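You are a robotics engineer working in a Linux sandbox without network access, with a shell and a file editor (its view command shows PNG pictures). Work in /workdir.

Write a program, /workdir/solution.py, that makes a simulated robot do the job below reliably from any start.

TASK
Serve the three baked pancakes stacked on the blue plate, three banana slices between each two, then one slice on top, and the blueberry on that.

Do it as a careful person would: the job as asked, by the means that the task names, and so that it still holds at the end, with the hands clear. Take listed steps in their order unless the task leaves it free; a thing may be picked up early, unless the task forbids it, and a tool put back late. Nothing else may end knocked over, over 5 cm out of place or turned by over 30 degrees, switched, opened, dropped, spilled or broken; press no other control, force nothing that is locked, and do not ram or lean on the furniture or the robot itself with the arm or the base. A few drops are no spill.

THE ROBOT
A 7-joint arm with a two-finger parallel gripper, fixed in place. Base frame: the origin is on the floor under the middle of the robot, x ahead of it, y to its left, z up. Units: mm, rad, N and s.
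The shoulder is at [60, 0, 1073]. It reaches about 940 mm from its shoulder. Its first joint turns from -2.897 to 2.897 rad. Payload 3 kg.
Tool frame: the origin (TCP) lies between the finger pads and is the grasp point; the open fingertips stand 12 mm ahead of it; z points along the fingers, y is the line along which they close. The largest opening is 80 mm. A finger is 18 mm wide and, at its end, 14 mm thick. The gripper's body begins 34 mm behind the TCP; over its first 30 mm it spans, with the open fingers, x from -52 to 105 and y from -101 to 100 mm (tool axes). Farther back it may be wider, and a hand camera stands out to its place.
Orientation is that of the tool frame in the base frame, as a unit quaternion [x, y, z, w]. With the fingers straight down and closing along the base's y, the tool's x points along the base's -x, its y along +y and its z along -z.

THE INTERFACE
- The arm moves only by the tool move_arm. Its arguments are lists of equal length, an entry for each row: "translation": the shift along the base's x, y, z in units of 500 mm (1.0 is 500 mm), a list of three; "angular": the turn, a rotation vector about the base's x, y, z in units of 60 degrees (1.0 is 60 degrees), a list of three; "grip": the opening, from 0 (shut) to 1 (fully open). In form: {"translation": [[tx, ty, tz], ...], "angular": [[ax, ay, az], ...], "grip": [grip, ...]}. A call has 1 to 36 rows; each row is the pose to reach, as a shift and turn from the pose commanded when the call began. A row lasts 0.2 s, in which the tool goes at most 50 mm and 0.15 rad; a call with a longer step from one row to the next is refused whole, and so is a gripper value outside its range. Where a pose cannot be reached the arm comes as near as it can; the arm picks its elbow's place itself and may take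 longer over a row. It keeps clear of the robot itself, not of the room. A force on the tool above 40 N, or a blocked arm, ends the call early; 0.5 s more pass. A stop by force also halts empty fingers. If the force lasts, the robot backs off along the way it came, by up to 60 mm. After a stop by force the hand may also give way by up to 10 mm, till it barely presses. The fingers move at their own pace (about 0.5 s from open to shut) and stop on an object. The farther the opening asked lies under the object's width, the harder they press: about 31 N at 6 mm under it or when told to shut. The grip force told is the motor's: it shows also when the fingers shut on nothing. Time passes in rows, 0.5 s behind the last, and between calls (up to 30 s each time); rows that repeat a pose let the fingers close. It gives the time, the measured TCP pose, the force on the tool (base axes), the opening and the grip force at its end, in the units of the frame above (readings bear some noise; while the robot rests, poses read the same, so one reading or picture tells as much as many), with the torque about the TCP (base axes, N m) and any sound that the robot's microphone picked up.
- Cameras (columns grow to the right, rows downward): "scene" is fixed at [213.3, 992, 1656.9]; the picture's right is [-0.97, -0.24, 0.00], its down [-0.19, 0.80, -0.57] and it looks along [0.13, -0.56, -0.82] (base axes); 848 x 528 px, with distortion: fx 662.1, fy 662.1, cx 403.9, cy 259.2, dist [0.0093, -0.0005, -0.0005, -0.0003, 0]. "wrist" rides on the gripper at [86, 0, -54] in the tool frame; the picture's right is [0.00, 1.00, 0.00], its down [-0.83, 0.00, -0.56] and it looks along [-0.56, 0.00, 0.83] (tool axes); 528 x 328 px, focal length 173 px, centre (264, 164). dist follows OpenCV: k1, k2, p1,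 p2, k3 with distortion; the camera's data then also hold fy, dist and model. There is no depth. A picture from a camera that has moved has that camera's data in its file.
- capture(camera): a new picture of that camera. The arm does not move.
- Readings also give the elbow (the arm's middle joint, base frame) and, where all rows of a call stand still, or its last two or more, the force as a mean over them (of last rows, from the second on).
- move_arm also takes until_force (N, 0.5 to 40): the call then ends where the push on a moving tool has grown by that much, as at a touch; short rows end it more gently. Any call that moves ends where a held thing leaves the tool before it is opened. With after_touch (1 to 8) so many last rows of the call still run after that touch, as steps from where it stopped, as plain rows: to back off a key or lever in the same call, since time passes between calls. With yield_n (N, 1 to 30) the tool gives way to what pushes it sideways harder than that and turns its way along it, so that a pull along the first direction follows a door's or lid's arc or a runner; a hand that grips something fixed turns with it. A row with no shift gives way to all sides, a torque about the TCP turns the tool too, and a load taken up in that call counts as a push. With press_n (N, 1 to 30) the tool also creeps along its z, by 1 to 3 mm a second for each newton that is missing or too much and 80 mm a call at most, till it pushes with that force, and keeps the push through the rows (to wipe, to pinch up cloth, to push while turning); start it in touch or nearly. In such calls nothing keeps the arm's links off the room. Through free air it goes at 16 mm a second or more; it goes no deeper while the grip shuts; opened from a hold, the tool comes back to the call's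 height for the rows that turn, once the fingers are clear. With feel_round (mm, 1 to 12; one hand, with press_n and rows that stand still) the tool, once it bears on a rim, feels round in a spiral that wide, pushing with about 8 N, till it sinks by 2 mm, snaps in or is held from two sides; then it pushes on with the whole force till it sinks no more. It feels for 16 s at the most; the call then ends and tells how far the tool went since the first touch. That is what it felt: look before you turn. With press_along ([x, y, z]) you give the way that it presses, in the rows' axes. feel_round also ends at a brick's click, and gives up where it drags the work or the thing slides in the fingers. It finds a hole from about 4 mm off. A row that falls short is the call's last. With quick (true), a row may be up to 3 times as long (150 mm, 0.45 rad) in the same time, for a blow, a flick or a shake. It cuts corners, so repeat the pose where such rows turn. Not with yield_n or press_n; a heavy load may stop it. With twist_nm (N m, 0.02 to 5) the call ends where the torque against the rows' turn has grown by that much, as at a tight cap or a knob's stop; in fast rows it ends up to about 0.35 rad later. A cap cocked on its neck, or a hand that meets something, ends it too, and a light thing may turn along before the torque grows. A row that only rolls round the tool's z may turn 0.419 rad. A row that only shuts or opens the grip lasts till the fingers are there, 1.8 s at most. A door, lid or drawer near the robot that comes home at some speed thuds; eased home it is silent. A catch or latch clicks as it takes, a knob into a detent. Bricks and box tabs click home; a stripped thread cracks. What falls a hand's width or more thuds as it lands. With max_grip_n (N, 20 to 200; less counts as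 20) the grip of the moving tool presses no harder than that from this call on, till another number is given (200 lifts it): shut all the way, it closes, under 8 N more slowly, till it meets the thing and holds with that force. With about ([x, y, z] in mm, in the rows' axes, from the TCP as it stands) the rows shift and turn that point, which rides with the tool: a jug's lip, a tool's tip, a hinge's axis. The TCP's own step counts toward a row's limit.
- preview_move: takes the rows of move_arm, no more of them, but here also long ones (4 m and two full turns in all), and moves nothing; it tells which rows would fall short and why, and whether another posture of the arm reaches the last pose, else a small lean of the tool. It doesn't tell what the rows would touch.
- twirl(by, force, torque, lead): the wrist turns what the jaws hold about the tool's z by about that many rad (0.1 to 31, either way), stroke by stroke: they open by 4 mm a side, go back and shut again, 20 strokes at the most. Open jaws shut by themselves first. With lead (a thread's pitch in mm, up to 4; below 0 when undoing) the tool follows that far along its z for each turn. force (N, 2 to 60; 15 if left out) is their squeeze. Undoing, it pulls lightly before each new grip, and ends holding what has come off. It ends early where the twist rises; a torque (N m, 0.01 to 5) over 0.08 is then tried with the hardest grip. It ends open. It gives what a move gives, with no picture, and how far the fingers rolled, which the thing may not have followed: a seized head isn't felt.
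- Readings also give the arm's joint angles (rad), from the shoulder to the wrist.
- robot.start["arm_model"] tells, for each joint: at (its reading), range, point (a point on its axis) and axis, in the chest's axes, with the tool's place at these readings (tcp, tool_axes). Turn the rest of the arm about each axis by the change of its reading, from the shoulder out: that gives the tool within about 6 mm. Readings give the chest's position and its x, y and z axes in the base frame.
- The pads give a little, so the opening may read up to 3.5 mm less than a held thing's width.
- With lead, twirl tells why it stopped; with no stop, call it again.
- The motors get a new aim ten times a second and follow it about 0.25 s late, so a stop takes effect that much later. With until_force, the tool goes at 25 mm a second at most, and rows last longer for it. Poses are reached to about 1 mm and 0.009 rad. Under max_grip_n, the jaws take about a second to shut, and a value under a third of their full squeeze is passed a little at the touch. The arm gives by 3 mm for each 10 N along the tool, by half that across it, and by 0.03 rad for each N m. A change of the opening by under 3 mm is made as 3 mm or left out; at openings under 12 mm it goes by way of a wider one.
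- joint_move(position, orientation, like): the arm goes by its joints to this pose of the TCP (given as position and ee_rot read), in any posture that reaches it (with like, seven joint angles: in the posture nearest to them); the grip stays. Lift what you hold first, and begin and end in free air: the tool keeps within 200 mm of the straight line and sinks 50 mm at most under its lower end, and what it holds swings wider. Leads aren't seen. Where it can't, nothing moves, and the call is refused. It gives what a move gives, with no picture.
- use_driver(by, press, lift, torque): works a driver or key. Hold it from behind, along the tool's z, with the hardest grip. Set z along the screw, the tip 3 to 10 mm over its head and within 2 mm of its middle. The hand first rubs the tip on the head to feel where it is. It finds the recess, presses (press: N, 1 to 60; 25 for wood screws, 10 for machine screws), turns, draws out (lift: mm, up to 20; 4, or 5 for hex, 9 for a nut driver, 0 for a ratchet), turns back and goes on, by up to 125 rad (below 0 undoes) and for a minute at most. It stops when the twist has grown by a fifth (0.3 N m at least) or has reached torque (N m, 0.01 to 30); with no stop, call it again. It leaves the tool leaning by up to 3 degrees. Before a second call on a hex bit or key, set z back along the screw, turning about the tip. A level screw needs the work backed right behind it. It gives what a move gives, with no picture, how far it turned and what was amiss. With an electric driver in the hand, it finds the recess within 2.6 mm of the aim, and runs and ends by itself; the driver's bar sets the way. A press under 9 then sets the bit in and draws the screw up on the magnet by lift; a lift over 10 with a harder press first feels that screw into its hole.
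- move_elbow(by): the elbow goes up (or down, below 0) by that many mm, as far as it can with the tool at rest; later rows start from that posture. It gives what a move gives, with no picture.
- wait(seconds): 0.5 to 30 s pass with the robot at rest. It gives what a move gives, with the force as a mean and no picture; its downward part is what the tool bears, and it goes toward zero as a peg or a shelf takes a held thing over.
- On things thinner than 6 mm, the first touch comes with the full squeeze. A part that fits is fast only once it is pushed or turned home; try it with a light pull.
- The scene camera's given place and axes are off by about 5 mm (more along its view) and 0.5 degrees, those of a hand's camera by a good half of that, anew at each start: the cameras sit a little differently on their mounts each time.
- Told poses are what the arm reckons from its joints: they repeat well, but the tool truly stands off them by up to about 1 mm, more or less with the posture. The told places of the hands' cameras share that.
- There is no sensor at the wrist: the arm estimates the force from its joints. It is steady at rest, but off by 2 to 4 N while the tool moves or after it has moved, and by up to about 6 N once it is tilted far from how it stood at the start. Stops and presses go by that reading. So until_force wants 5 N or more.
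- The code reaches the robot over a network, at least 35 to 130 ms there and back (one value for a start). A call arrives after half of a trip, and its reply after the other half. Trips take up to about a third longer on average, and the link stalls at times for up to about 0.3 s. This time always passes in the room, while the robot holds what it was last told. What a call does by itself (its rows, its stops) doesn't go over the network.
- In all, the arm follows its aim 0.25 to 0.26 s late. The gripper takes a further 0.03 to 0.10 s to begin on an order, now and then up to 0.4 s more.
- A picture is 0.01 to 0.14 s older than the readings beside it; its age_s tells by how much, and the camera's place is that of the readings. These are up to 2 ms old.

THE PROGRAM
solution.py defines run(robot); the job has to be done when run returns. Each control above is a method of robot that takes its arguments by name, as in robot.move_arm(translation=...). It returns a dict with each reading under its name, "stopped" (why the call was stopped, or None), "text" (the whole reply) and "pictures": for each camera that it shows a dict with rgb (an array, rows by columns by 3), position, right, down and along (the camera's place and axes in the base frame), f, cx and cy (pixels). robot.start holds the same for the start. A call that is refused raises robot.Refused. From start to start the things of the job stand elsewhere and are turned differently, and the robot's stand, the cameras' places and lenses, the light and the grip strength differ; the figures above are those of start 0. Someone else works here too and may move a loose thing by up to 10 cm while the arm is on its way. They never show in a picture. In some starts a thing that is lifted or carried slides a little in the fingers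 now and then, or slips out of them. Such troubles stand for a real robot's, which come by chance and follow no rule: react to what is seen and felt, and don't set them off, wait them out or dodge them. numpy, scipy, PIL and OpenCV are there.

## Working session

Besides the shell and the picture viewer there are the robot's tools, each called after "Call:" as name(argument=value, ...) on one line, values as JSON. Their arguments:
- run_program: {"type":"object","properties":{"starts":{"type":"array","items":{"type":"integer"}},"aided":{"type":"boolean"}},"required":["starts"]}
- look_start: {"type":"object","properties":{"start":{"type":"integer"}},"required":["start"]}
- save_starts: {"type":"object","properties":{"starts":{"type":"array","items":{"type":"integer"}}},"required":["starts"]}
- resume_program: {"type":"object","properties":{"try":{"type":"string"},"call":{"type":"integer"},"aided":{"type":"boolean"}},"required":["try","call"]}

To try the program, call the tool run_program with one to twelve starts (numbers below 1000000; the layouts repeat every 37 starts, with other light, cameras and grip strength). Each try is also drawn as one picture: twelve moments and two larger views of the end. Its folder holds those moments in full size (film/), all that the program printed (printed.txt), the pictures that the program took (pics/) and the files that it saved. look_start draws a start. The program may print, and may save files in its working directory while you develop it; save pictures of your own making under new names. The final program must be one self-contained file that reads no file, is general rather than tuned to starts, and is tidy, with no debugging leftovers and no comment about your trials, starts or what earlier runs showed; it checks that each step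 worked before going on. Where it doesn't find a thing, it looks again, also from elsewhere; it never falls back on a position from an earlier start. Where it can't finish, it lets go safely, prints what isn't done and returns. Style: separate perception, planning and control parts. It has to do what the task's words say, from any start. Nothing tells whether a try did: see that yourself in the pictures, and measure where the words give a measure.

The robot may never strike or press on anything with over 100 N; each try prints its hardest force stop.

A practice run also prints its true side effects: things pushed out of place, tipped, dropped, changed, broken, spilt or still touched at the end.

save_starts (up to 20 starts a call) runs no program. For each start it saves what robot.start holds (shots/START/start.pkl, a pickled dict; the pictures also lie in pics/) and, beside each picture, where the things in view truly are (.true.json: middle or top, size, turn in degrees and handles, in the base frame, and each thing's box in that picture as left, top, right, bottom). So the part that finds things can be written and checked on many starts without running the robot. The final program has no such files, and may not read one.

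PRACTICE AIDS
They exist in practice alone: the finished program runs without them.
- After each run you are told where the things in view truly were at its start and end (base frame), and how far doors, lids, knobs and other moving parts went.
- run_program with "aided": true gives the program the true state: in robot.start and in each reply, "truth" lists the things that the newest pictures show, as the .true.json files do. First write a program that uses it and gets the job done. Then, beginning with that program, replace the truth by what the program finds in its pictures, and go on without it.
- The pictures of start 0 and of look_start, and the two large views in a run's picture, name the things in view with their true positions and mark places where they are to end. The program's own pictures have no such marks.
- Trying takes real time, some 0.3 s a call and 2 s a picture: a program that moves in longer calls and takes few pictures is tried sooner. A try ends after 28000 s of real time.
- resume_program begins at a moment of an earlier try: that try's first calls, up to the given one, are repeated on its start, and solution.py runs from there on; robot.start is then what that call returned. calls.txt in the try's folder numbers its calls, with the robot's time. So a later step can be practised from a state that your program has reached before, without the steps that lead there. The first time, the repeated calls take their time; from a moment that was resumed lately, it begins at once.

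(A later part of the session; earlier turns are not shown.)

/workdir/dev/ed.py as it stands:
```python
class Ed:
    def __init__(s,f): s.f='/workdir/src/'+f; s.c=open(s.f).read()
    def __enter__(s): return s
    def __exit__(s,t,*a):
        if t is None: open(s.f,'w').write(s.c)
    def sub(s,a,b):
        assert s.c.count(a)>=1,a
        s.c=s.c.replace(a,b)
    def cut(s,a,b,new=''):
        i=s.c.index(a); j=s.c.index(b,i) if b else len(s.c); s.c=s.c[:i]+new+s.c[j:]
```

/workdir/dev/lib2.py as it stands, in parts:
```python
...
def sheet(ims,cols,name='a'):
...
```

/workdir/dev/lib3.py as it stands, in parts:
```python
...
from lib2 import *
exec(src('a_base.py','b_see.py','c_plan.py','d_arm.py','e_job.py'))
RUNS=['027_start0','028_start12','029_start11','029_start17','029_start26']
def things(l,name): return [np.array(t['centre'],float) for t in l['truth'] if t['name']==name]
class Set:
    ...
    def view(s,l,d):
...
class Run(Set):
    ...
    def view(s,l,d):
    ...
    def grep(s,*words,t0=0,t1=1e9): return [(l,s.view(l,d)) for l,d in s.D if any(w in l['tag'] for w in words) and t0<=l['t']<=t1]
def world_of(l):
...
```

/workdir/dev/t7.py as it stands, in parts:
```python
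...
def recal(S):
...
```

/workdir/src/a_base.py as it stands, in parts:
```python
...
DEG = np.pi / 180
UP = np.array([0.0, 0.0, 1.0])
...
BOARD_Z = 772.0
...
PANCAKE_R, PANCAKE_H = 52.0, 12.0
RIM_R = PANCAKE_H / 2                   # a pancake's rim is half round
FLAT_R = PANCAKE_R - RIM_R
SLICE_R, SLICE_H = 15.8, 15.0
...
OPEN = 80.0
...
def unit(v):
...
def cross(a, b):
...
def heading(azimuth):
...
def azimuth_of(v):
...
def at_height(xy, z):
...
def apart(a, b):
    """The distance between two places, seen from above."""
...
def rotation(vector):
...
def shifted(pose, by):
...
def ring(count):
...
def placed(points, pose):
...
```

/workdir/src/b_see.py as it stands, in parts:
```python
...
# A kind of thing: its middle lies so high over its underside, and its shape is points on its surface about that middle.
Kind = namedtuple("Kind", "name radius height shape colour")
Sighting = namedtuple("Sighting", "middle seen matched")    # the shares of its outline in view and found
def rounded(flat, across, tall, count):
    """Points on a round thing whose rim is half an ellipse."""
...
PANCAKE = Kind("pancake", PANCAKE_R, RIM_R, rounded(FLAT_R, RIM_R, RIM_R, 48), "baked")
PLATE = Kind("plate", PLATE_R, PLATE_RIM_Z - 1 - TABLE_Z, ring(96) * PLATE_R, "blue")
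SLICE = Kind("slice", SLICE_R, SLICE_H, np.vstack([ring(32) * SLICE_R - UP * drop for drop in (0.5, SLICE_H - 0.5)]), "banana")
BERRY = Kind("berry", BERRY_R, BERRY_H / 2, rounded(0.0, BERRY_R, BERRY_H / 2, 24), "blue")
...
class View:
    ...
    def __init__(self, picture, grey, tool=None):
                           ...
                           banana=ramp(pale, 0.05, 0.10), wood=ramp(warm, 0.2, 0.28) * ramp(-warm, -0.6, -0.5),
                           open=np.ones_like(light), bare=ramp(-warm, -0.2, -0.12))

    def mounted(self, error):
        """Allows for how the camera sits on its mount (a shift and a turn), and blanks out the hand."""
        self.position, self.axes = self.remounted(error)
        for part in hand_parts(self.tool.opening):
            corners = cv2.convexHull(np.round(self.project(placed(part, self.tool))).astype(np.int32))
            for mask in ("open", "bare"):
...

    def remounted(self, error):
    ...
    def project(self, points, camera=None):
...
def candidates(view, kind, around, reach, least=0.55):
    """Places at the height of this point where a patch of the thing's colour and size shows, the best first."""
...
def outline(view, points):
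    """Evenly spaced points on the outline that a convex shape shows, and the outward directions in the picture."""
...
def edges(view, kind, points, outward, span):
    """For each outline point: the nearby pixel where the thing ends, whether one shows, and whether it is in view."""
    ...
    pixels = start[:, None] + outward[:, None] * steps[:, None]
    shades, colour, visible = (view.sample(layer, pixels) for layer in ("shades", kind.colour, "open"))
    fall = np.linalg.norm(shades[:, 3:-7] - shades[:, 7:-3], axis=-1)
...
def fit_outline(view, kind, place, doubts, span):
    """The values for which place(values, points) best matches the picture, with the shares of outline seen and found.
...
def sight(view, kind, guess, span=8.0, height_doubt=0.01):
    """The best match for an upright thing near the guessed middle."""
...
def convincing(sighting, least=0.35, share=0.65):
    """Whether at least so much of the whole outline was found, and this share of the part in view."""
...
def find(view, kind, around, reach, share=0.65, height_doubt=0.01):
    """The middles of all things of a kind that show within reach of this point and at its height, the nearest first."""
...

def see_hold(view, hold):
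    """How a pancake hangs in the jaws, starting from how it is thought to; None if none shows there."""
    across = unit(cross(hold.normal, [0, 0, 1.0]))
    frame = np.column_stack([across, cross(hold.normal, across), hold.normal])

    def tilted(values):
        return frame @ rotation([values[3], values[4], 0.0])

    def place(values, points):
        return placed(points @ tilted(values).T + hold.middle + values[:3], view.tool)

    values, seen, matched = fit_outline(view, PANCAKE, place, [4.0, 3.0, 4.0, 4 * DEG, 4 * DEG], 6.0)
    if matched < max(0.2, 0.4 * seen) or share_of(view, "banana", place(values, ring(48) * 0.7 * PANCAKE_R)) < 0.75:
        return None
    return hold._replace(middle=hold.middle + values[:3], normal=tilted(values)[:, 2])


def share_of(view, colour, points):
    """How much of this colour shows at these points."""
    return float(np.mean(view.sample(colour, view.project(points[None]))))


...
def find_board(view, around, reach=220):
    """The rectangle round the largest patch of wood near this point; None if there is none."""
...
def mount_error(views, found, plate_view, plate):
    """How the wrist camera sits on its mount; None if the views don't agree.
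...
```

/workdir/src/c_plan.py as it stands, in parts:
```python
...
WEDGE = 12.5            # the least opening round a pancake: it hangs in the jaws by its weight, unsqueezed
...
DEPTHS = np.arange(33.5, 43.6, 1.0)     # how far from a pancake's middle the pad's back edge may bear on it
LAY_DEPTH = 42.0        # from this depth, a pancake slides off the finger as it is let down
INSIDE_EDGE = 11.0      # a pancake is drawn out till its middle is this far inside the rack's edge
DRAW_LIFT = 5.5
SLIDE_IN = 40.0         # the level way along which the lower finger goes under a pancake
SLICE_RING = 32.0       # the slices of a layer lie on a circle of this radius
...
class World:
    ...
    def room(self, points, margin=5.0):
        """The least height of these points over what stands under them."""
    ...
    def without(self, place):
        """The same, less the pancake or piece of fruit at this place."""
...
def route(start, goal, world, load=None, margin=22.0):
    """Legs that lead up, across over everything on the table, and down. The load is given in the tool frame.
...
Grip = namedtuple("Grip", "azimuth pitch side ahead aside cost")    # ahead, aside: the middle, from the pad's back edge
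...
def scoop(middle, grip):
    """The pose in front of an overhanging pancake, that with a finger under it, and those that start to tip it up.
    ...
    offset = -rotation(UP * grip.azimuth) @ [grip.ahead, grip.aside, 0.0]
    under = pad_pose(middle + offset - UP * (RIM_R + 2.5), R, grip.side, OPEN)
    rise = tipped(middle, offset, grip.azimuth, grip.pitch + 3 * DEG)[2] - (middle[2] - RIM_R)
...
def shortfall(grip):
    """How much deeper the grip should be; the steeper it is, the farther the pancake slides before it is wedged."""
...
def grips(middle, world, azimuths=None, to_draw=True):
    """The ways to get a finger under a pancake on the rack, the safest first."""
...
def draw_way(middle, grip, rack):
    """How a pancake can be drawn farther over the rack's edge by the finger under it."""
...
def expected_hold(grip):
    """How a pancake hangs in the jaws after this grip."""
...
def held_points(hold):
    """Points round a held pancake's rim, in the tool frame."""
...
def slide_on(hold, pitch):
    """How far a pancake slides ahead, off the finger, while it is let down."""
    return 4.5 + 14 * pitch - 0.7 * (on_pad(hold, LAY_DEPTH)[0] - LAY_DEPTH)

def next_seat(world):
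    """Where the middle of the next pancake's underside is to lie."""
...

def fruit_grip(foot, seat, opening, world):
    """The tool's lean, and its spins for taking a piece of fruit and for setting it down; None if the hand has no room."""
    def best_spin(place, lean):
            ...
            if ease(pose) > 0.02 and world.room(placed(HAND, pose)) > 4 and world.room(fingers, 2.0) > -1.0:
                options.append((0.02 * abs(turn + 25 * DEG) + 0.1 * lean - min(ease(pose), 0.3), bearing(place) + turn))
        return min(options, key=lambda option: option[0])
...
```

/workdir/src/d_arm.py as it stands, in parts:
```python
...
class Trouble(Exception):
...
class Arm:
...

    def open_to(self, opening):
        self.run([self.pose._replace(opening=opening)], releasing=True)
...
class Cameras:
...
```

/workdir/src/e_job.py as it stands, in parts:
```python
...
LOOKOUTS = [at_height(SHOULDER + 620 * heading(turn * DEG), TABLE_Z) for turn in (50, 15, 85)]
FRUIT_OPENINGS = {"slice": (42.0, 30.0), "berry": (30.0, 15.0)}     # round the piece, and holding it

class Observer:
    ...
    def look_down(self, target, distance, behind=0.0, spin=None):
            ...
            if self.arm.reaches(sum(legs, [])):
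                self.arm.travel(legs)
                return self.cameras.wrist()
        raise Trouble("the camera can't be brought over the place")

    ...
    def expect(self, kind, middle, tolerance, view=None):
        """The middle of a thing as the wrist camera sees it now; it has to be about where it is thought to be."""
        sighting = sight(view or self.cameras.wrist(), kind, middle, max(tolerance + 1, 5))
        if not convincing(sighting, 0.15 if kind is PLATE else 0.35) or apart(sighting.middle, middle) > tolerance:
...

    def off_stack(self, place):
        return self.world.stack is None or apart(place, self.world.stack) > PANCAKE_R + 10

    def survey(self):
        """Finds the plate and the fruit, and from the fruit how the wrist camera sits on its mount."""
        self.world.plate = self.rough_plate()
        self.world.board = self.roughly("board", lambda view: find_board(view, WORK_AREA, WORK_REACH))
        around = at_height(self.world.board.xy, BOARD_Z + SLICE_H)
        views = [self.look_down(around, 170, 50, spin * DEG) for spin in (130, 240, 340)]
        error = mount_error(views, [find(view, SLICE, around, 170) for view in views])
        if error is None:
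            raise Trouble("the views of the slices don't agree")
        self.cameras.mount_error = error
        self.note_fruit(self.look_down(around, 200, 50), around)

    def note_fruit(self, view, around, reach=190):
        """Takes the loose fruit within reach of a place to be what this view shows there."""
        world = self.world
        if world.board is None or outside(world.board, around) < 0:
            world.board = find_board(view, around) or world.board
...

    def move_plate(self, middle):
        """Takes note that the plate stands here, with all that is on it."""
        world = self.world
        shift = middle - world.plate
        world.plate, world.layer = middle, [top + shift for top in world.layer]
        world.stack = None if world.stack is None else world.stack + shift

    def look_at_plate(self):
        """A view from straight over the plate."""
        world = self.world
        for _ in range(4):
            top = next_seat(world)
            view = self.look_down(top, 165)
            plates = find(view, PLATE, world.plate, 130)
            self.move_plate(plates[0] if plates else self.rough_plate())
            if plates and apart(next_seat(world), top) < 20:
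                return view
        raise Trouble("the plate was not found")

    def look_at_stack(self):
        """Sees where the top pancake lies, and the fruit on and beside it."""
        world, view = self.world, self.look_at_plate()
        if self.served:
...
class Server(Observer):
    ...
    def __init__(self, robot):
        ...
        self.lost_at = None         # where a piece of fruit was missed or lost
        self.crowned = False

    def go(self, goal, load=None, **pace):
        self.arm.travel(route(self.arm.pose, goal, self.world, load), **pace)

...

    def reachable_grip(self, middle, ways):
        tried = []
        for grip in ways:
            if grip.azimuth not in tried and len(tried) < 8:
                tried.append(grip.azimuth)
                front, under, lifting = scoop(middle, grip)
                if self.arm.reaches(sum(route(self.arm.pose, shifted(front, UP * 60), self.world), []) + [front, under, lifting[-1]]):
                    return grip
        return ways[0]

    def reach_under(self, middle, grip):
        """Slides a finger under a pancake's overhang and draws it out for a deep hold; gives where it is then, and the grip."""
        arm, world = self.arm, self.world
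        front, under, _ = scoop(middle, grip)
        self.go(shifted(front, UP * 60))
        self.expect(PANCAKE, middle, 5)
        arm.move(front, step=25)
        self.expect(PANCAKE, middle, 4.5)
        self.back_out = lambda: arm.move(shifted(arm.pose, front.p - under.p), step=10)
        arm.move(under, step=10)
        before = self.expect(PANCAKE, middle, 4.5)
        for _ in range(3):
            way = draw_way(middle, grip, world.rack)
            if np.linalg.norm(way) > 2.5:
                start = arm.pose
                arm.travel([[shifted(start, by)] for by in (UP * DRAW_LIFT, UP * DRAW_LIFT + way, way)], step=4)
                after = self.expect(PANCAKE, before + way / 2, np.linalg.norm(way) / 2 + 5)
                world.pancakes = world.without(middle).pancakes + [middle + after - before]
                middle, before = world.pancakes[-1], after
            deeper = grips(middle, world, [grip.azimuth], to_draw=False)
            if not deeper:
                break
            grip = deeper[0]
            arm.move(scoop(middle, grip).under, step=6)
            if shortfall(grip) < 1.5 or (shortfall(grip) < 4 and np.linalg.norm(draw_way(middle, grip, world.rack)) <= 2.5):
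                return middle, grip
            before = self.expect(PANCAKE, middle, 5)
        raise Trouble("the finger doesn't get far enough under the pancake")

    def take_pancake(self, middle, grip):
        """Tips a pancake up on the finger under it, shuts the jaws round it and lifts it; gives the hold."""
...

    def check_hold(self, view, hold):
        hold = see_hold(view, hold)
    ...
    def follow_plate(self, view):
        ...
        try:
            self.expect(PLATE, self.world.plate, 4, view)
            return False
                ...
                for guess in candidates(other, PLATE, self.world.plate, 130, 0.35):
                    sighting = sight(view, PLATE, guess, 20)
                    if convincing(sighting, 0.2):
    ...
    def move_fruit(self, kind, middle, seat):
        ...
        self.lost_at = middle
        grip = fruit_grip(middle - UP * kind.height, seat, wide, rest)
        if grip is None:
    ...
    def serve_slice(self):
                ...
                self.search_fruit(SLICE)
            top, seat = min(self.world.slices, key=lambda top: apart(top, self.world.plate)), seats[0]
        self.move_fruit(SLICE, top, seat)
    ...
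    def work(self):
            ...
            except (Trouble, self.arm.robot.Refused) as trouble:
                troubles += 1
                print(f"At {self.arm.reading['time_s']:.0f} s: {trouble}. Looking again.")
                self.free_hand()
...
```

```bash
cd /workdir && cat > dev/t8.py <<'E'
from t7 import *
import collections
R=collections.defaultdict(list)
for r in sorted(glob.glob('/workdir/runs/034*')+glob.glob('/workdir/runs/030*')):
    S=Run(r); e=recal(S); A=collections.defaultdict(list)
    for l,v in S.grep('expect/reach_under'):
        c=min(things(l,'baked pancake'),key=lambda c:apart(c,v.tool.p)); Rz=rotation(-UP*azimuth_of(v.tool.R[:,2]))
        kind='above' if v.tool.p[2]>880 else 'front' if (Rz@(c-v.tool.p))[0]>45 else 'under'
        for hd in(.01,2.5):
            s=sight(v,PANCAKE,c+[1.5,-1.5,0],6,hd); x=np.r_[Rz@(s.middle-c),s.matched/s.seen*10]; A[kind,hd].append(x); R[kind,hd].append(x)
    if A: print(r[-8:],*[f'{k[0]} {np.mean(A[k],0)[:3]}' for k in sorted(A) if k[1]>1])
for k in sorted(R): print(k,len(R[k]),np.mean(R[k],0),np.std(R[k],0),np.abs(R[k]).max(0),np.min(R[k],0)[3])
E
cd dev; python t8.py
```

```text
_start42 above [ 0.8  0.8 -0.2] front [0.7 0.6 0.1] under [ 1.1  0.6 -0.2]
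_start53 above [-0.1 -0.9 -0.5] front [ 0.  -0.2  0.5] under [ 0.  -0.9 -0.1]
_start57 above [-0.1 -1.1 -1.7] front [-0.1 -0.2 -1.3] under [-0.4 -0.5 -1.5]
0_start9 above [ 0.9 -1.  -0.4] front [ 1.  -1.1 -0.5] under [ 0.7 -1.  -0.4]
_start39 above [ 2.1  0.2 -1.1] front [ 2.   0.3 -1. ] under [ 2.1  0.1 -1.2]
_start41 above [ 0.1 -1.6 -0.1] front [-0.1 -0.5  0. ] under [ 0.1 -1.7 -0.3]
_start42 above [ 1.1  0.6 -0.3] front [ 0.8  0.7 -0.2] under [ 0.9  0.3 -0.3]
_start43 above [ 1.9  0.1 -0.6] front [ 2.   0.  -0.4] under [ 1.9  0.1 -0.6]
_start44 above [ 0.6  0.3 -1. ] front [ 0.8  0.3 -0.6] under [ 0.6 -0.  -1.1]
_start45 above [1.  0.7 0. ] front [-0.1  0.8  0.2] under [ 0.9  0.3 -0.4]
_start46 above [-0.2  0.7 -1.1] front [-0.1  0.5 -1. ] under [-0.1  0.8 -1. ]
('above', 0.01) 30 [ 0.2  0.2 -0.   9.8] [1.1 0.8 0.  0.3] [ 2.3  1.6  0.  10.6] 9.280000000000001
('above', 2.5) 30 [ 0.7  0.2 -0.7  9.8] [1.  0.9 0.6 0.3] [ 3.2  1.7  1.9 10.6] 9.274193548387096
('front', 0.01) 30 [-0.1  0.1 -0.   9.4] [1.4 0.8 0.  0.6] [ 2.9  1.5  0.  10. ] 7.6521739130434785
('front', 2.5) 30 [ 0.7  0.3 -0.5  9.4] [1.1 0.8 0.6 0.6] [ 3.9  1.8  1.7 10. ] 7.758620689655173
('under', 0.01) 80 [ 0.1  0.2 -0.   9.2] [1.2 0.8 0.  0.8] [ 3.2  1.8  0.  10.1] 7.445255474452555
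('under', 2.5) 80 [ 0.6  0.3 -0.7  9.2] [1.  1.  0.6 0.8] [ 3.8  2.6  2.1 10.1] 7.518248175182483
```

```bash
cd /workdir && cat > dev/t9.py <<'E'
from t7 import *
ims=[]
for r,t0,t1 in(('034_start41',50,62),('034_start42',104,112)):
    S=Run(r); recal(S)
    for l,v in S.grep('take_pancake',t0=t0,t1=t1): ims.append(cv2.resize(v.rgb[0:328,130:400],None,fx=1.2,fy=1.2))
sheet(ims,4)
E
cd dev; python t9.py
```

```text
(no output)
```

View /workdir/dev/a.png

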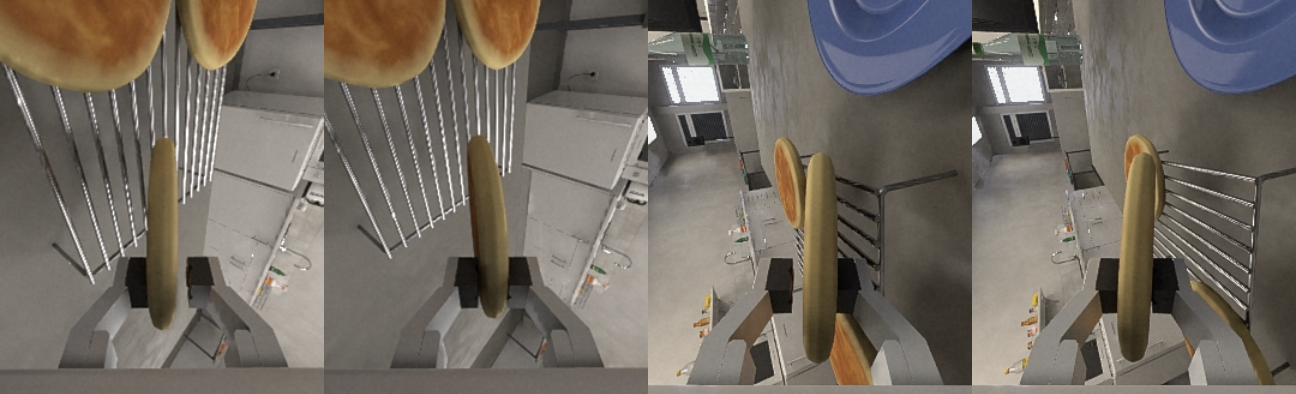

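```bash
cd /workdir && python - <<'E'
import sys; sys.path.insert(0,'dev')
from ed import Ed
with Ed('b_see.py') as e:
    e.sub('''    def mounted(self, error):
        """Allows for how the camera sits on its mount (a shift and a turn), and blanks out the hand."""
        self.position, self.axes = self.remounted(error)
        for part''','''    def mounted(self, error):
        """Allows for how the camera sits on its mount (a shift and a turn), and blanks out the hand."""
        self.position, self.axes = self.remounted(error)
        self.layers["whole"] = self.layers["open"].copy()
        for part''')
    e.sub('''        self.layers["whole"] = self.layers["open"].copy()
''','')
    e.sub("open=np.ones_like(light), bare","whole=np.ones_like(light), open=np.ones_like(light), bare")
    e.sub('''Kind = namedtuple("Kind", "name radius height shape colour")''','''# It shows in the layer of its colour, and is looked for where its window layer is set.
Kind = namedtuple("Kind", "name radius height shape colour window", defaults=["open"])''')
    e.sub('''for layer in ("shades", kind.colour, "open"))''','''for layer in ("shades", kind.colour, kind.window))''')
    e.sub('''PLATE = Kind(''','''HELD_PANCAKE = PANCAKE._replace(window="whole")      # it stands before the fingers
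PLATE = Kind(''')
    e.cut("def see_hold(","def share_of",'''def see_hold(view, hold):
    """How a pancake hangs in the jaws, given how it was thought to, or has slid from there; None if none shows."""
    across = unit(cross(hold.normal, [0, 0, 1.0]))
    frame = np.column_stack([across, cross(hold.normal, across), hold.normal])

    def tilted(values):
        return frame @ rotation([values[3], values[4], 0.0])

    def fit(middle):
        def place(values, points):
            return placed(points @ tilted(values).T + middle + values[:3], view.tool)

        values, _, matched = fit_outline(view, HELD_PANCAKE, place, [0.8, 3.0, 4.0, 4 * DEG, 4 * DEG], 4.0)
        filled = share_of(view, "banana", place(values, ring(48) * 0.7 * PANCAKE_R)) > 0.75
        return matched * filled, hold._replace(middle=middle + values[:3], normal=tilted(values)[:, 2])

    matched, seen = max((fit(hold.middle + [0, 0, slid]) for slid in (0, 4, 8, 12, -4)), key=lambda option: option[0])
    return seen if matched > 0.35 else None


''')
E
cat > dev/v2.py <<'E'
from t7 import *
import re,time
E=[]
for r in sorted(sum([glob.glob('/workdir/runs/'+a) for a in sys.argv[1:]],[])):
    S=Run(r)
    if r[-11:-8]<='034' : recal(S)
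    N=[re.search(r'a(\d+)/(-?\d+)',x).groups() for x in open(r+'/notes.txt') if ' grip ' in x]; k=-1; prev=''
    for l,d in S.D:
        if l['tag'].startswith(('take_pancake','carry/lay')):
            v=S.view(l,d)
            if not prev.startswith(('take_pancake','carry/lay')):
                k+=1; h=expected_hold(Grip(0,0,int(np.sign(v.tool.R[2,1])),float(N[k][0]),float(N[k][1]),0))
            t0=time.time(); h2=see_hold(v,h); dt=time.time()-t0
            c=min(things(l,'baked pancake'),key=lambda c:np.linalg.norm(c-v.tool.p)); tr=v.tool.R.T@(c-v.tool.p)
            if h2 is None: print(r[-8:],l['t'],'NONE',tr)
            else:
                h=h2; E.append(h.middle-tr)
                if np.abs(E[-1]).max()>2.5: print(r[-8:],l['t'],l['tag'][:12],h.middle,tr)
        prev=l['tag']
print(len(E),np.mean(E,0),np.std(E,0),np.abs(E).max(0),dt)
E
cd dev; python v2.py '030*' '034*'
```

```text
_start57 48.8 take_pancake [ 0.2 -6.1 37.9] [ 1.7 -1.3 35.9]
0_start9 55.2 take_pancake [ 0.3 -8.2 41.1] [ 4.  -3.3 38.9]
0_start9 57.9 take_pancake [ 0.9 -4.9 45.1] [ 4.  -4.9 43. ]
0_start9 61.6 carry/lay_pa [ 0.9 -5.2 45.2] [ 3.5 -5.4 43.4]
0_start9 63.6 carry/lay_pa [ 0.7 -5.2 45.4] [ 3.4 -5.3 43.5]
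_start39 52.5 take_pancake [ 1.5 -1.7 40.4] [ 4.3 -1.6 38.1]
_start39 55.1 take_pancake [ 2.  -4.  44.5] [ 4.7 -4.2 42.7]
_start39 270.2 take_pancake [-0.7  7.2 32.1] [ 0.1  4.5 28.7]
_start39 272.8 take_pancake [-1.1  3.2 33.3] [-0.   3.1 29.9]
_start39 278.0 carry/lay_pa [-1.5  3.2 33.3] [ 1.   4.  29.9]
_start39 280.3 carry/lay_pa [-1.7  3.2 33.6] [ 0.8  3.9 30.4]
_start42 229.6 take_pancake [ 0.1 -6.9 33.8] [ 0.3 -4.2 32.7]
_start42 342.6 take_pancake [-2.8  2.6 32.3] [-2.   3.  29.6]
_start43 49.0 take_pancake [ 0.6 -2.6 34.8] [ 3.4 -3.5 34.1]
_start43 51.3 take_pancake [ 0.8  1.1 36.3] [ 3.1 -2.  35.1]
_start43 165.2 carry/lay_pa [-9.9  1.9 31.2] [-7.3  2.6 30.3]
_start43 264.2 take_pancake [-6.7  5.1 31.6] [-6.2  3.9 28.6]
_start43 266.5 take_pancake [-7.1  1.9 32.3] [-6.4  2.9 29.2]
_start43 271.3 carry/lay_pa [-7.5  2.  32.5] [-4.7  2.2 30. ]
_start43 273.6 carry/lay_pa [-7.6  1.9 32.7] [-4.9  2.8 30.4]
_start44 58.3 take_pancake [-0.1 -7.2 34.8] [ 0.2 -3.1 33.3]
_start44 296.6 carry/lay_pa [-4.1  1.4 33.6] [-2.8  1.9 31.1]Traceback (most recent call last):
  File "/workdir/dev/v2.py", line 12, in <module>
    k+=1; h=expected_hold(Grip(0,0,int(np.sign(v.tool.R[2,1])),float(N[k][0]),float(N[k][1]),0))
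                                                                     ~^^^
IndexError: list index out of range
```

```bash
cd /workdir/dev && sed -i "s/if not prev.startswith(('take_pancake','carry\/lay')):/if prev.startswith('expect\/reach') and l['tag'].startswith('take'):/; s/>2.5: print/>3.2: print/" v2.py && python v2.py '030*' '034*' | tail -1; cd ..; python - <<'E'
import sys; sys.path.insert(0,'dev')
from ed import Ed
with Ed('b_see.py') as e:
    e.sub('''HELD_PANCAKE = PANCAKE._replace(window="whole")      # it stands before the fingers''','''# A held pancake stands before the fingers and shows edge on, which blunts its ends.
HELD_PANCAKE = PANCAKE._replace(window="whole", shape=rounded(FLAT_R - 1.3, RIM_R, RIM_R, 48))''')
E
cd dev;  python v2.py '030*' '034*'; grep -c . ../runs/034_start44/notes.txt; python - <<'E'
import pickle
L=pickle.load(open('/workdir/runs/034_start44/log.pkl','rb'))
for l in L:
    if 285<l['t']<345: print(l['t'],l['tag'][:40],[t['centre'] for t in l['truth'] if t['name']=='blue plate'],[t['centre'] for t in l['truth'] if t['name']=='banana slice' and t['centre'][2] not in(786,813)])
E
```

```text
98 [-0.9 -0.3  1.3] [1.  1.3 1. ] [3.6 4.9 3.4] 0.06522607803344727
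_start42 318.1 take_pancake [ 0.  -2.6 32.5] [-0.3  2.9 32.3]
_start57 48.8 take_pancake [ 0.7 -6.  36.2] [ 1.7 -1.3 35.9]
0_start9 55.2 take_pancake [ 0.7 -8.1 41. ] [ 4.  -3.3 38.9]
_start44 58.3 take_pancake [ 0.6 -7.  33.5] [ 0.2 -3.1 33.3]
_start46 54.1 take_pancake [ 0.3 -8.1 37.5] [ 0.5 -3.3 35. ]
98 [ 0.6 -0.5 -0.4] [1.1 1.3 1.1] [3.3 5.5 3.2] 0.06536650657653809
10
286.6 take_pancake/_take2/serve_pancake/work [[422.0, 537.0, 770.0]] [[752.0, 398.0, 779.0]]
289.3 take_pancake/_take2/serve_pancake/work [[422.0, 537.0, 770.0]] [[752.0, 398.0, 779.0]]
294.2 carry/lay_pancake/serve_pancake/work [[422.0, 537.0, 770.0]] [[752.0, 398.0, 779.0]]
296.6 carry/lay_pancake/serve_pancake/work [[422.0, 537.0, 770.0]] [[752.0, 398.0, 779.0]]
307.6 look_down/look_at_plate/look_at_stack/lo [[422.0, 537.0, 770.0]] [[752.0, 398.0, 779.0]]
313.0 expect/move_fruit/serve_slice/work [[422.0, 537.0, 770.0]] [[752.0, 398.0, 779.0]]
314.1 expect/move_fruit/serve_slice/work [[422.0, 537.0, 770.0]] [[752.0, 398.0, 779.0]]
315.4 expect/move_fruit/serve_slice/work [[422.0, 537.0, 770.0]] [[752.0, 398.0, 779.0]]
318.3 carry/move_fruit/serve_slice/work [[422.0, 537.0, 770.0]] [[752.0, 398.0, 779.0]]
321.7 look_down/look_for_fruit/work/run [[422.0, 537.0, 770.0]] [[752.0, 398.0, 779.0]]
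325.0 look_down/look_at_plate/look_at_stack/lo [[422.0, 537.0, 770.0]] [[752.0, 398.0, 779.0]]
329.1 expect/move_fruit/serve_slice/work [[422.0, 537.0, 770.0]] [[752.0, 398.0, 779.0]]
330.2 expect/move_fruit/serve_slice/work [[422.0, 537.0, 770.0]] [[752.0, 398.0, 779.0]]
331.5 expect/move_fruit/serve_slice/work [[422.0, 537.0, 770.0]] [[752.0, 398.0, 779.0]]
334.7 carry/move_fruit/serve_slice/work [[422.0, 537.0, 770.0]] [[751.0, 398.0, 804.0]]
338.8 carry/move_fruit/serve_slice/work [[422.0, 537.0, 770.0]] [[411.0, 538.0, 865.0]]
344.0 look_down/look_at_plate/look_at_stack/lo [[422.0, 537.0, 770.0]] [[411.0, 538.0, 840.0]]
```

```bash
cd /workdir && python - <<'E'
import sys; sys.path.insert(0,'dev')
from ed import Ed
with Ed('b_see.py') as e:
    e.cut("def see_hold(","def share_of",'''def fit_hold(view, hold):
    """How well a held pancake's outline matches the picture, and the hold near this one for which it does best."""
    across = unit(cross(hold.normal, [0, 0, 1.0]))
    frame = np.column_stack([across, cross(hold.normal, across), hold.normal])

    def tilted(values):
        return frame @ rotation([values[3], values[4], 0.0])

    def place(values, points):
        return placed(points @ tilted(values).T + hold.middle + values[:3], view.tool)

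    values, _, matched = fit_outline(view, HELD_PANCAKE, place, [0.8, 3.0, 4.0, 4 * DEG, 4 * DEG], 6.0)
    filled = share_of(view, "banana", place(values, ring(48) * 0.7 * PANCAKE_R)) > 0.75
    return matched * filled, hold._replace(middle=hold.middle + values[:3], normal=tilted(values)[:, 2])


def see_hold(view, hold):
    """How a pancake hangs in the jaws, given how it was thought to before it slid or drooped; None if none shows."""
    guesses = [hold._replace(middle=hold.middle + [0, 0, slid], normal=rotation([droop, 0.0, 0.0]) @ hold.normal)
               for slid, droop in product((0, 5, 10, -5), (0, 6 * DEG, -6 * DEG))]
    matched, seen = max((fit_hold(view, guess) for guess in guesses), key=lambda option: option[0])
    return seen if matched > 0.4 else None


''')
E
cd dev;  python v2.py '030*' '034*';  python - <<'E'
import pickle,glob,numpy as np
for r in sorted(glob.glob('/workdir/runs/034*')):
    L=pickle.load(open(r+'/log.pkl','rb'))
    print(r[-8:],[(int(l['t']),l['pose'][2]) for p,l in zip(L,L[1:]) if l['tag'].startswith('carry/move') and p['tag'].startswith('expect')][:9])
print([t for t in L[3]['truth'] if 'slice' in t['name'] or 'berry' in t['name']][-3:])
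E
```

```text
_start53 174.6 carry/lay_pa [ 3.1 -1.1 32.4] [ 0.4 -1.8 35.6]
98 [ 0.7 -0.1 -0.5] [1.  0.8 1. ] [2.7 2.  3.2] 0.17759227752685547
_start39 [(92, 30.7), (111, 30.6), (130, 30.6), (197, 30.4), (217, 30.2), (238, 30.2), (300, 30.9), (320, 16.6)]
_start40 []
_start41 [(91, 30.4)]
_start42 [(146, 31.0), (165, 30.2), (187, 31.0), (265, 30.7), (284, 30.7), (306, 30.2), (373, 30.5), (394, 16.6)]
_start43 [(83, 30.2), (102, 30.2), (122, 31.0), (192, 30.2), (211, 30.5), (232, 30.8), (293, 30.2), (312, 16.8)]
_start44 [(99, 30.8), (117, 31.4), (136, 30.5), (213, 30.8), (232, 30.8), (252, 30.2), (318, 31.1), (334, 30.8), (353, 16.5)]
_start45 [(93, 30.6), (115, 30.6), (132, 30.7), (157, 30.7), (181, 31.0), (206, 30.6), (230, 30.2), (254, 30.2), (278, 31.0)]
_start46 [(93, 30.1), (111, 31.0), (129, 30.4), (366, 30.4), (385, 31.0), (406, 30.1), (469, 30.7), (486, 16.6)]
[{'name': 'banana slice', 'centre': [619.0, 337.0, 779.0], 'size': [32.0, 32.0, 15.0], 'yaw': 90.0, 'tilt': 0, 'foot_top_z': [772.0, 787.0]}, {'name': 'banana slice', 'centre': [667.0, 395.0, 779.0], 'size': [32.0, 32.0, 15.0], 'yaw': 121.0, 'tilt': 0, 'foot_top_z': [772.0, 787.0]}, {'name': 'blueberry', 'centre': [639.0, 457.0, 778.0], 'size': [18.0, 17.0, 13.0], 'yaw': -65.0, 'tilt': 0, 'foot_top_z': [772.0, 785.0]}]
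```

```bash
cd /workdir && python - <<'E'
import sys; sys.path.insert(0,'dev')
from ed import Ed
with Ed('c_plan.py') as e:
    e.sub("LAY_DEPTH = 42.0","LAY_DEPTH = 44.0")
    e.sub("return 4.5 + 14 * pitch","return 2 + 14 * pitch")
    e.sub("DRAW_LIFT = 5.5\n","UNDER, DRAW_LIFT = 4.0, 7.0     # the finger goes in this far under a pancake, and rises this far to draw it out\n")
    e.sub("UP * (RIM_R + 2.5)","UP * (RIM_R + UNDER)")
    e.sub('''def fruit_grip(foot, seat, opening, world):
    """The tool's lean, and its spins for taking a piece of fruit and for setting it down; None if the hand has no room."""''',
'''def fruit_grip(foot, seat, opening, world, liked=0.0):
    """The tool's lean, and its spins for taking a piece of fruit and for setting it down; None if the hand has no room.

    Where there is a choice, the camera stands at the liked turn from straight outward.
    """''')
    e.sub("abs(turn + 25 * DEG)","abs(turn - liked)")
with Ed('d_arm.py') as e:
    e.sub('''    def open_to(self''','''    def raise_elbow(self):
        """The elbow sinks in long turns, which brings the wrist near to straight."""
        try:
            self.reading = self.robot.move_elbow(by=400)
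        except self.robot.Refused:
            pass

    def open_to(self''')
with Ed('e_job.py') as e:
    e.sub('''FRUIT_OPENINGS = {"slice": (42.0, 30.0)''','''FRUIT_OPENINGS = {"slice": (42.0, 29.6)''')
    e.sub('''                self.arm.travel(legs)
                return self.cameras.wrist()''','''                self.arm.travel(legs)
                self.arm.raise_elbow()
                return self.cameras.wrist()''')
    e.cut("        sighting = sight(view or self","    def off_stack",'''        view = view or self.cameras.wrist()
        sighting = sight(view, kind, middle, max(tolerance + 1, 5), 2.0 if kind is PLATE else 0.01)
        if not convincing(sighting, 0.15 if kind is PLATE else 0.3, 0.4) or apart(sighting.middle, middle) > tolerance:
            raise Trouble(f"the {kind.name} is not where it was expected")
        return at_height(sighting.middle, middle[2])

''')
    e.cut("    def survey(self):","    def note_fruit",'''    def survey(self):
        """Finds the plate and the fruit, and from them how the wrist camera sits on its mount."""
        world = self.world
        self.cameras.mount_error = np.zeros(6)
        world.plate = self.rough_plate()
        world.board = self.roughly("board", lambda view: find_board(view, WORK_AREA, WORK_REACH))
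        plate_view, plate = self.look_at_plate(height_doubt=6.0)
        around = at_height(world.board.xy, BOARD_Z + SLICE_H)
        views = [self.look_down(around, 170, 50, spin * DEG) for spin in (130, 240, 340)]
        error = mount_error(views, [find(view, SLICE, around, 170) for view in views], plate_view, plate)
        if error is None:
            raise Trouble("the views of the slices don't agree")
        self.cameras.mount_error = error
        self.note_fruit(self.look_down(around, 200, 50), around)

''')
    e.cut("    def move_plate(self","    def look_at_stack(self)",'''    def move_plate(self, middle):
        """Takes note that the plate stands here, with all that is on it."""
        world = self.world
        shift = at_height(middle - world.plate, 0.0)
        world.plate, world.layer = world.plate + shift, [top + shift for top in world.layer]
        world.stack = None if world.stack is None else world.stack + shift

    def look_at_plate(self, height_doubt=2.0):
        """A view from straight over the plate, and the plate's middle as it shows there."""
        world = self.world
        for _ in range(4):
            top = next_seat(world)
            view = self.look_down(top, 165)
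            plates = find(view, PLATE, world.plate, 130, 0.5, height_doubt)
            self.move_plate(plates[0] if plates else self.rough_plate())
            if plates and apart(next_seat(world), top) < 20:
                return view, plates[0]
        raise Trouble("the plate was not found")

''')
    e.sub("world, view = self.world, self.look_at_plate()","world, view = self.world, self.look_at_plate()[0]")
    e.sub('''        self.crowned = False

''','''        self.crowned = False
        self.setbacks = 0           # since the last step that worked; each one leads to another way of trying

''')
    e.cut("    def reachable_grip(","    def check_hold",'''    def reachable_grip(self, middle, ways):
        """The best grip that the arm can get to; after setbacks, one from another direction."""
        best = list({grip.azimuth: grip for grip in ways[::-1]}.values())
        best.sort(key=lambda grip: grip.cost)
        skipped = self.setbacks % min(len(best), 4)
        for grip in (best[skipped:] + best[:skipped])[:8]:
            front, under, lifting = scoop(middle, grip)
            if self.arm.reaches(sum(route(self.arm.pose, shifted(front, UP * 60), self.world), []) + [front, under, lifting[-1]]):
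                return grip
        return best[skipped]

    def follow_pancake(self, middle, way=np.zeros(3)):
        """Where a pancake on the rack lies now; it may have gone along this way."""
        seen = self.expect(PANCAKE, middle + way / 2, np.linalg.norm(way) / 2 + 5)
        self.world.pancakes = self.world.without(middle).pancakes + [seen]
        return seen

    def reach_under(self, middle, grip):
        """Slides a finger under a pancake's overhang and draws it out for a deep hold; gives where it is then, and the grip."""
        arm, world = self.arm, self.world
        self.go(shifted(scoop(middle, grip).front, UP * 60))
        arm.raise_elbow()
        from_above, middle = middle, self.follow_pancake(middle)
        world.rack = world.rack._replace(xy=world.rack.xy + (middle - from_above)[:2])
        front, under, _ = scoop(middle, grip)
        arm.move(front, step=25)
        self.expect(PANCAKE, middle, 4)
        self.back_out = lambda: arm.move(shifted(arm.pose, front.p - under.p), step=10)
        arm.move(under, step=8)
        for _ in range(4):
            middle = self.follow_pancake(middle)
            way = draw_way(middle, grip, world.rack)
            if np.linalg.norm(way) > 2.5:
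                start = arm.pose
                arm.travel([[shifted(start, by)] for by in (UP * DRAW_LIFT, UP * DRAW_LIFT + way, way)], step=4)
                middle = self.follow_pancake(middle, way)
            deeper = grips(middle, world, [grip.azimuth], to_draw=False)
            if not deeper:
                break
            grip = deeper[0]
            arm.move(scoop(middle, grip).under, step=6)
            if shortfall(grip) < 1.5 or (shortfall(grip) < 4 and np.linalg.norm(draw_way(middle, grip, world.rack)) <= 2.5):
                return middle, grip
        raise Trouble("the finger doesn't get far enough under the pancake")

    def take_pancake(self, middle, grip):
        """Tips a pancake up on the finger under it, shuts the jaws round it and lifts it; gives the hold."""
        arm = self.arm
        front, under, lifting = scoop(middle, grip)
        rising = lifting + [lifting[-1]._replace(opening=opening) for opening in np.linspace(OPEN, 18, 15)]

        def let_down():
            arm.run(rising[::-1], releasing=True)
            arm.move(front, step=10)

        def put_back():
            self.go(shifted(wedged, UP * 35), held_points(hold), step=30, turn=0.1)
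            arm.move(wedged, step=8, releasing=True)
            let_down()

        arm.run(rising, releasing=True)
        self.back_out = let_down
        hold = self.catch_up(grip)
        arm.close_to(WEDGE)
        wedged, hold = arm.pose, hold._replace(opening=arm.pose.opening)
        self.back_out, self.world = put_back, self.world.without(middle)
        arm.move(shifted(wedged, UP * 35), step=10, releasing=True)
        return self.check_hold(self.cameras.wrist(), hold)

    def catch_up(self, grip):
        """Follows a tipped pancake that has slid ahead on the wires, till it lies deep between the jaws; gives the hold."""
        wanted = expected_hold(grip)
        for last in (False, False, True):
            hold = see_hold(self.cameras.wrist(), wanted)
            if hold is None:
                break
            slid = hold.middle[2] - wanted.middle[2]
            if hold.middle[2] < (38.5 if last or slid < 2 else 34):
                return hold
            if not last:
                self.arm.move(shifted(self.arm.pose, heading(grip.azimuth) * slid / np.cos(grip.pitch)), step=3, releasing=True)
        raise Trouble("the pancake doesn't lie deep enough between the jaws")

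''')
    e.sub("self.expect(PLATE, self.world.plate, 4,","self.expect(PLATE, self.world.plate, 5,")
    e.sub("sighting = sight(view, PLATE, guess, 20)","sighting = sight(view, PLATE, guess, 20, 1.0)")
    e.sub("seat, wide, rest)","seat, wide, rest, (-25 - self.setbacks % 3 * 75) * DEG)")
    e.sub("top, seat = min(self.world.slices, key=lambda top: apart(top, self.world.plate)), seats[0]",
          "slices = sorted(self.world.slices, key=lambda top: apart(top, self.world.plate))\n            top, seat = slices[self.setbacks // 2 % len(slices)], seats[0]")
    e.sub('''                step()
''','''                step()
                self.setbacks = 0
''')
    e.sub("                troubles += 1\n","                troubles, self.setbacks = troubles + 1, self.setbacks + 1\n")
E
cat >> dev/spy.py <<'E'
_close=Arm.close_to
def _close2(self,least):
    _close(self,least); _S.setdefault('closes',[]).append('%.1f/%.1f'%(self.reading['gripper_width'],self.reading['gripper_force']))
    open('closes.txt','w').write(' '.join(_S['closes']))
Arm.close_to=_close2
_elbow=Arm.raise_elbow
def _elbow2(self):
    q=self.reading['joint angles']; t=self.reading['time_s']; _elbow(self); m=self.measured()
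    print('%.0f %.1f'%(t,self.reading['time_s']-t),q,self.reading['joint angles'],m.p-self.pose.p,self.reading['stopped'],file=open('elbow.txt','a'))
Arm.raise_elbow=_elbow2
E
cat > dev/t10.py <<'E'
from t7 import *
A=[];B=[]
for r in sorted(glob.glob('/workdir/runs/034*')+glob.glob('/workdir/runs/030*')):
    S=Run(r); e=recal(S)
    for l,v in S.grep('carry/'):
        c=things(l,'blue plate')
        if not c or apart(v.tool.p,c[0])>90: continue
        c=at_height(c[0],779); s=sight(v,PLATE,c+[1,-1,0],6,2.); A.append([apart(s.middle,c),s.seen,s.matched,s.matched/s.seen])
    for l,v in S.grep('expect/move_fruit'):
        T=[(at_height(c,c[2]+8),SLICE) for c in things(l,'banana slice')]+[(c+UP*.5,BERRY) for c in things(l,'blueberry')]
        c,k=min(T,key=lambda t:apart(t[0],v.tool.p)); s=sight(v,k,c+[1,-1,0],5); B.append([apart(s.middle,c),s.seen,s.matched,s.matched/s.seen])
np.set_printoptions(precision=2)
for X in(A,B): print(len(X)); print(np.percentile(X,[0,2,50,98,100],axis=0))
E
cd dev; python t10.py
```

```text
121
[[0.02 0.28 0.22 0.78]
 [0.17 0.37 0.34 0.9 ]
 [1.33 0.74 0.72 0.99]
 [3.24 0.89 0.88 1.06]
 [3.31 0.99 0.93 1.09]]
328
[[0.02 0.88 0.43 0.43]
 [0.29 0.91 0.55 0.55]
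 [1.21 1.   1.   1.  ]
 [2.71 1.   1.   1.05]
 [6.81 1.   1.   1.07]]
```

```bash
cd /workdir && cat > dev/t11.py <<'E'
from t7 import *
B=[]
for r in sorted(glob.glob('/workdir/runs/034*')+glob.glob('/workdir/runs/030*')):
    S=Run(r); e=recal(S); n=0
    for l,v in S.grep('expect/move_fruit'):
        T=[(at_height(c,c[2]+8),SLICE) for c in things(l,'banana slice')]+[(c+UP*.5,BERRY) for c in things(l,'blueberry')]
        c,k=min(T,key=lambda t:apart(t[0],v.tool.p)); s=sight(v,k,c+[1,-1,0],5)
        if (s.matched<.62 or apart(s.middle,c)>3) and n<2:
            n+=1; x,y=v.project(c).astype(int); pts,out=outline(v,k.shape+s.middle); px,f,_=edges(v,k,pts,out,3)
            im=cv2.resize(v.rgb[y-40:y+40,x-40:x+40],None,fx=3,fy=3,interpolation=cv2.INTER_CUBIC)
            for p in px[f]: cv2.circle(im,tuple(((p-[x-40,y-40])*3+1).astype(int).tolist()),1,(255,0,0))
            for p in v.project(pts): cv2.circle(im,tuple(((p-[x-40,y-40])*3+1).astype(int).tolist()),0,(0,0,255))
            B.append(im); print(r[-8:],l['t'],k.name,s.middle-c,s.matched)
sheet(B[:10],5)
E
cd dev; python t11.py
```

```text
_start42 211.1 slice [-6.  -3.2  0. ] 0.5714285714285714
_start42 212.5 slice [-5.4 -1.3  0. ] 0.4262295081967213
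_start57 80.6 slice [ 3.2 -0.5 -0. ] 1.0
_start41 106.7 slice [ 0.  -0.8 -0. ] 0.5573770491803278
_start41 118.4 slice [ 0.4 -0.7 -0. ] 0.5081967213114754
```

View /workdir/dev/a.png

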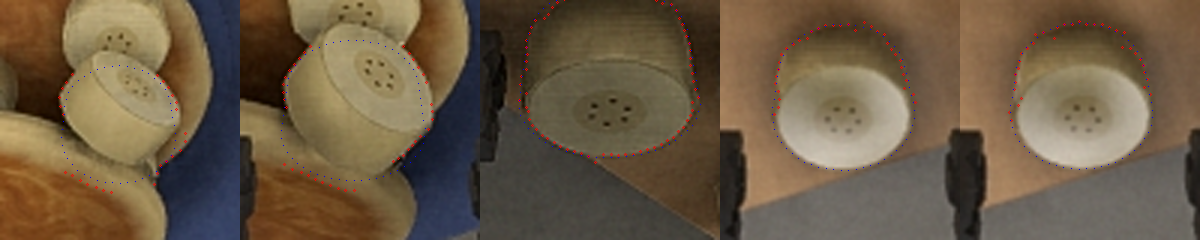

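```bash
cd /workdir && cat > dev/t12.py <<'E'
from t7 import *
np.set_printoptions(precision=2)
def vals(S,v,p):
    x,y=np.round(v.project(p)).astype(int); c=v.rgb[y-1:y+2,x-1:x+2].reshape(-1,3).mean(0)/S.grey['wrist']; L=c.mean()
    return np.r_[L,((c[0]+c[1])/2-c[2])/(L+5),(2*c[1]-c[0]-c[2])/(L+5)]
S=Run('034_start41'); recal(S); l,v=S.grep('expect/move',t0=106,t1=107)[0]; print(np.median(v.rgb))
c=np.array([510,335,787.])
for d in ring(6)*11: print(vals(S,v,c+d),vals(S,v,c+d*2.5-UP*15))
S=Run('034_start45'); recal(S); l,v=S.grep('look_down/survey')[-1]; a=at_height(world_of(l).board.xy,787)
for c in things(l,'banana slice'):
    c=at_height(c,787); s=sight(v,SLICE,c,5); print(c,s.matched,s.seen,vals(S,v,c+[10,0,0]),min(apart(c,k) for k in candidates(v,SLICE,a,190)))
sheet([v.rgb,(np.dstack([v.layers['banana']]*3)*255).astype(np.uint8)],2)
E
cd dev; python t12.py
```

```text
93.0
[145.06   0.08   0.06] [112.17   0.34  -0.01]
[184.38   0.01   0.02] [111.65   0.3   -0.02]
[179.37   0.03   0.03] [149.64   0.09   0.03]
[173.83   0.04   0.03] [92.81  0.28 -0.02]
[156.07   0.07   0.05] [93.93  0.39  0.  ]
[114.74   0.23   0.17] [87.95  0.42 -0.  ]
[638. 440. 787.] 1.0 1.0 [196.1    0.17   0.13] 3.969312135226261
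[671. 383. 787.] 1.0 1.0 [190.9    0.18   0.13] 1.403439393498289
[704. 326. 787.] 0.975 1.0 [197.03   0.17   0.13] 1.3004559864160365
[698. 476. 787.] 1.0 1.0 [197.31   0.17   0.13] 5.29774904241595
[731. 419. 787.] 1.0 1.0 [198.86   0.16   0.13] 3.042344231816826
[765. 362. 787.] 0.9523809523809523 1.0 [205.87   0.15   0.13] 3.7904040921943603
[807. 425. 787.] 0.5 1.0 [250.1   -0.08  -0.03] 11.078329927372463
```

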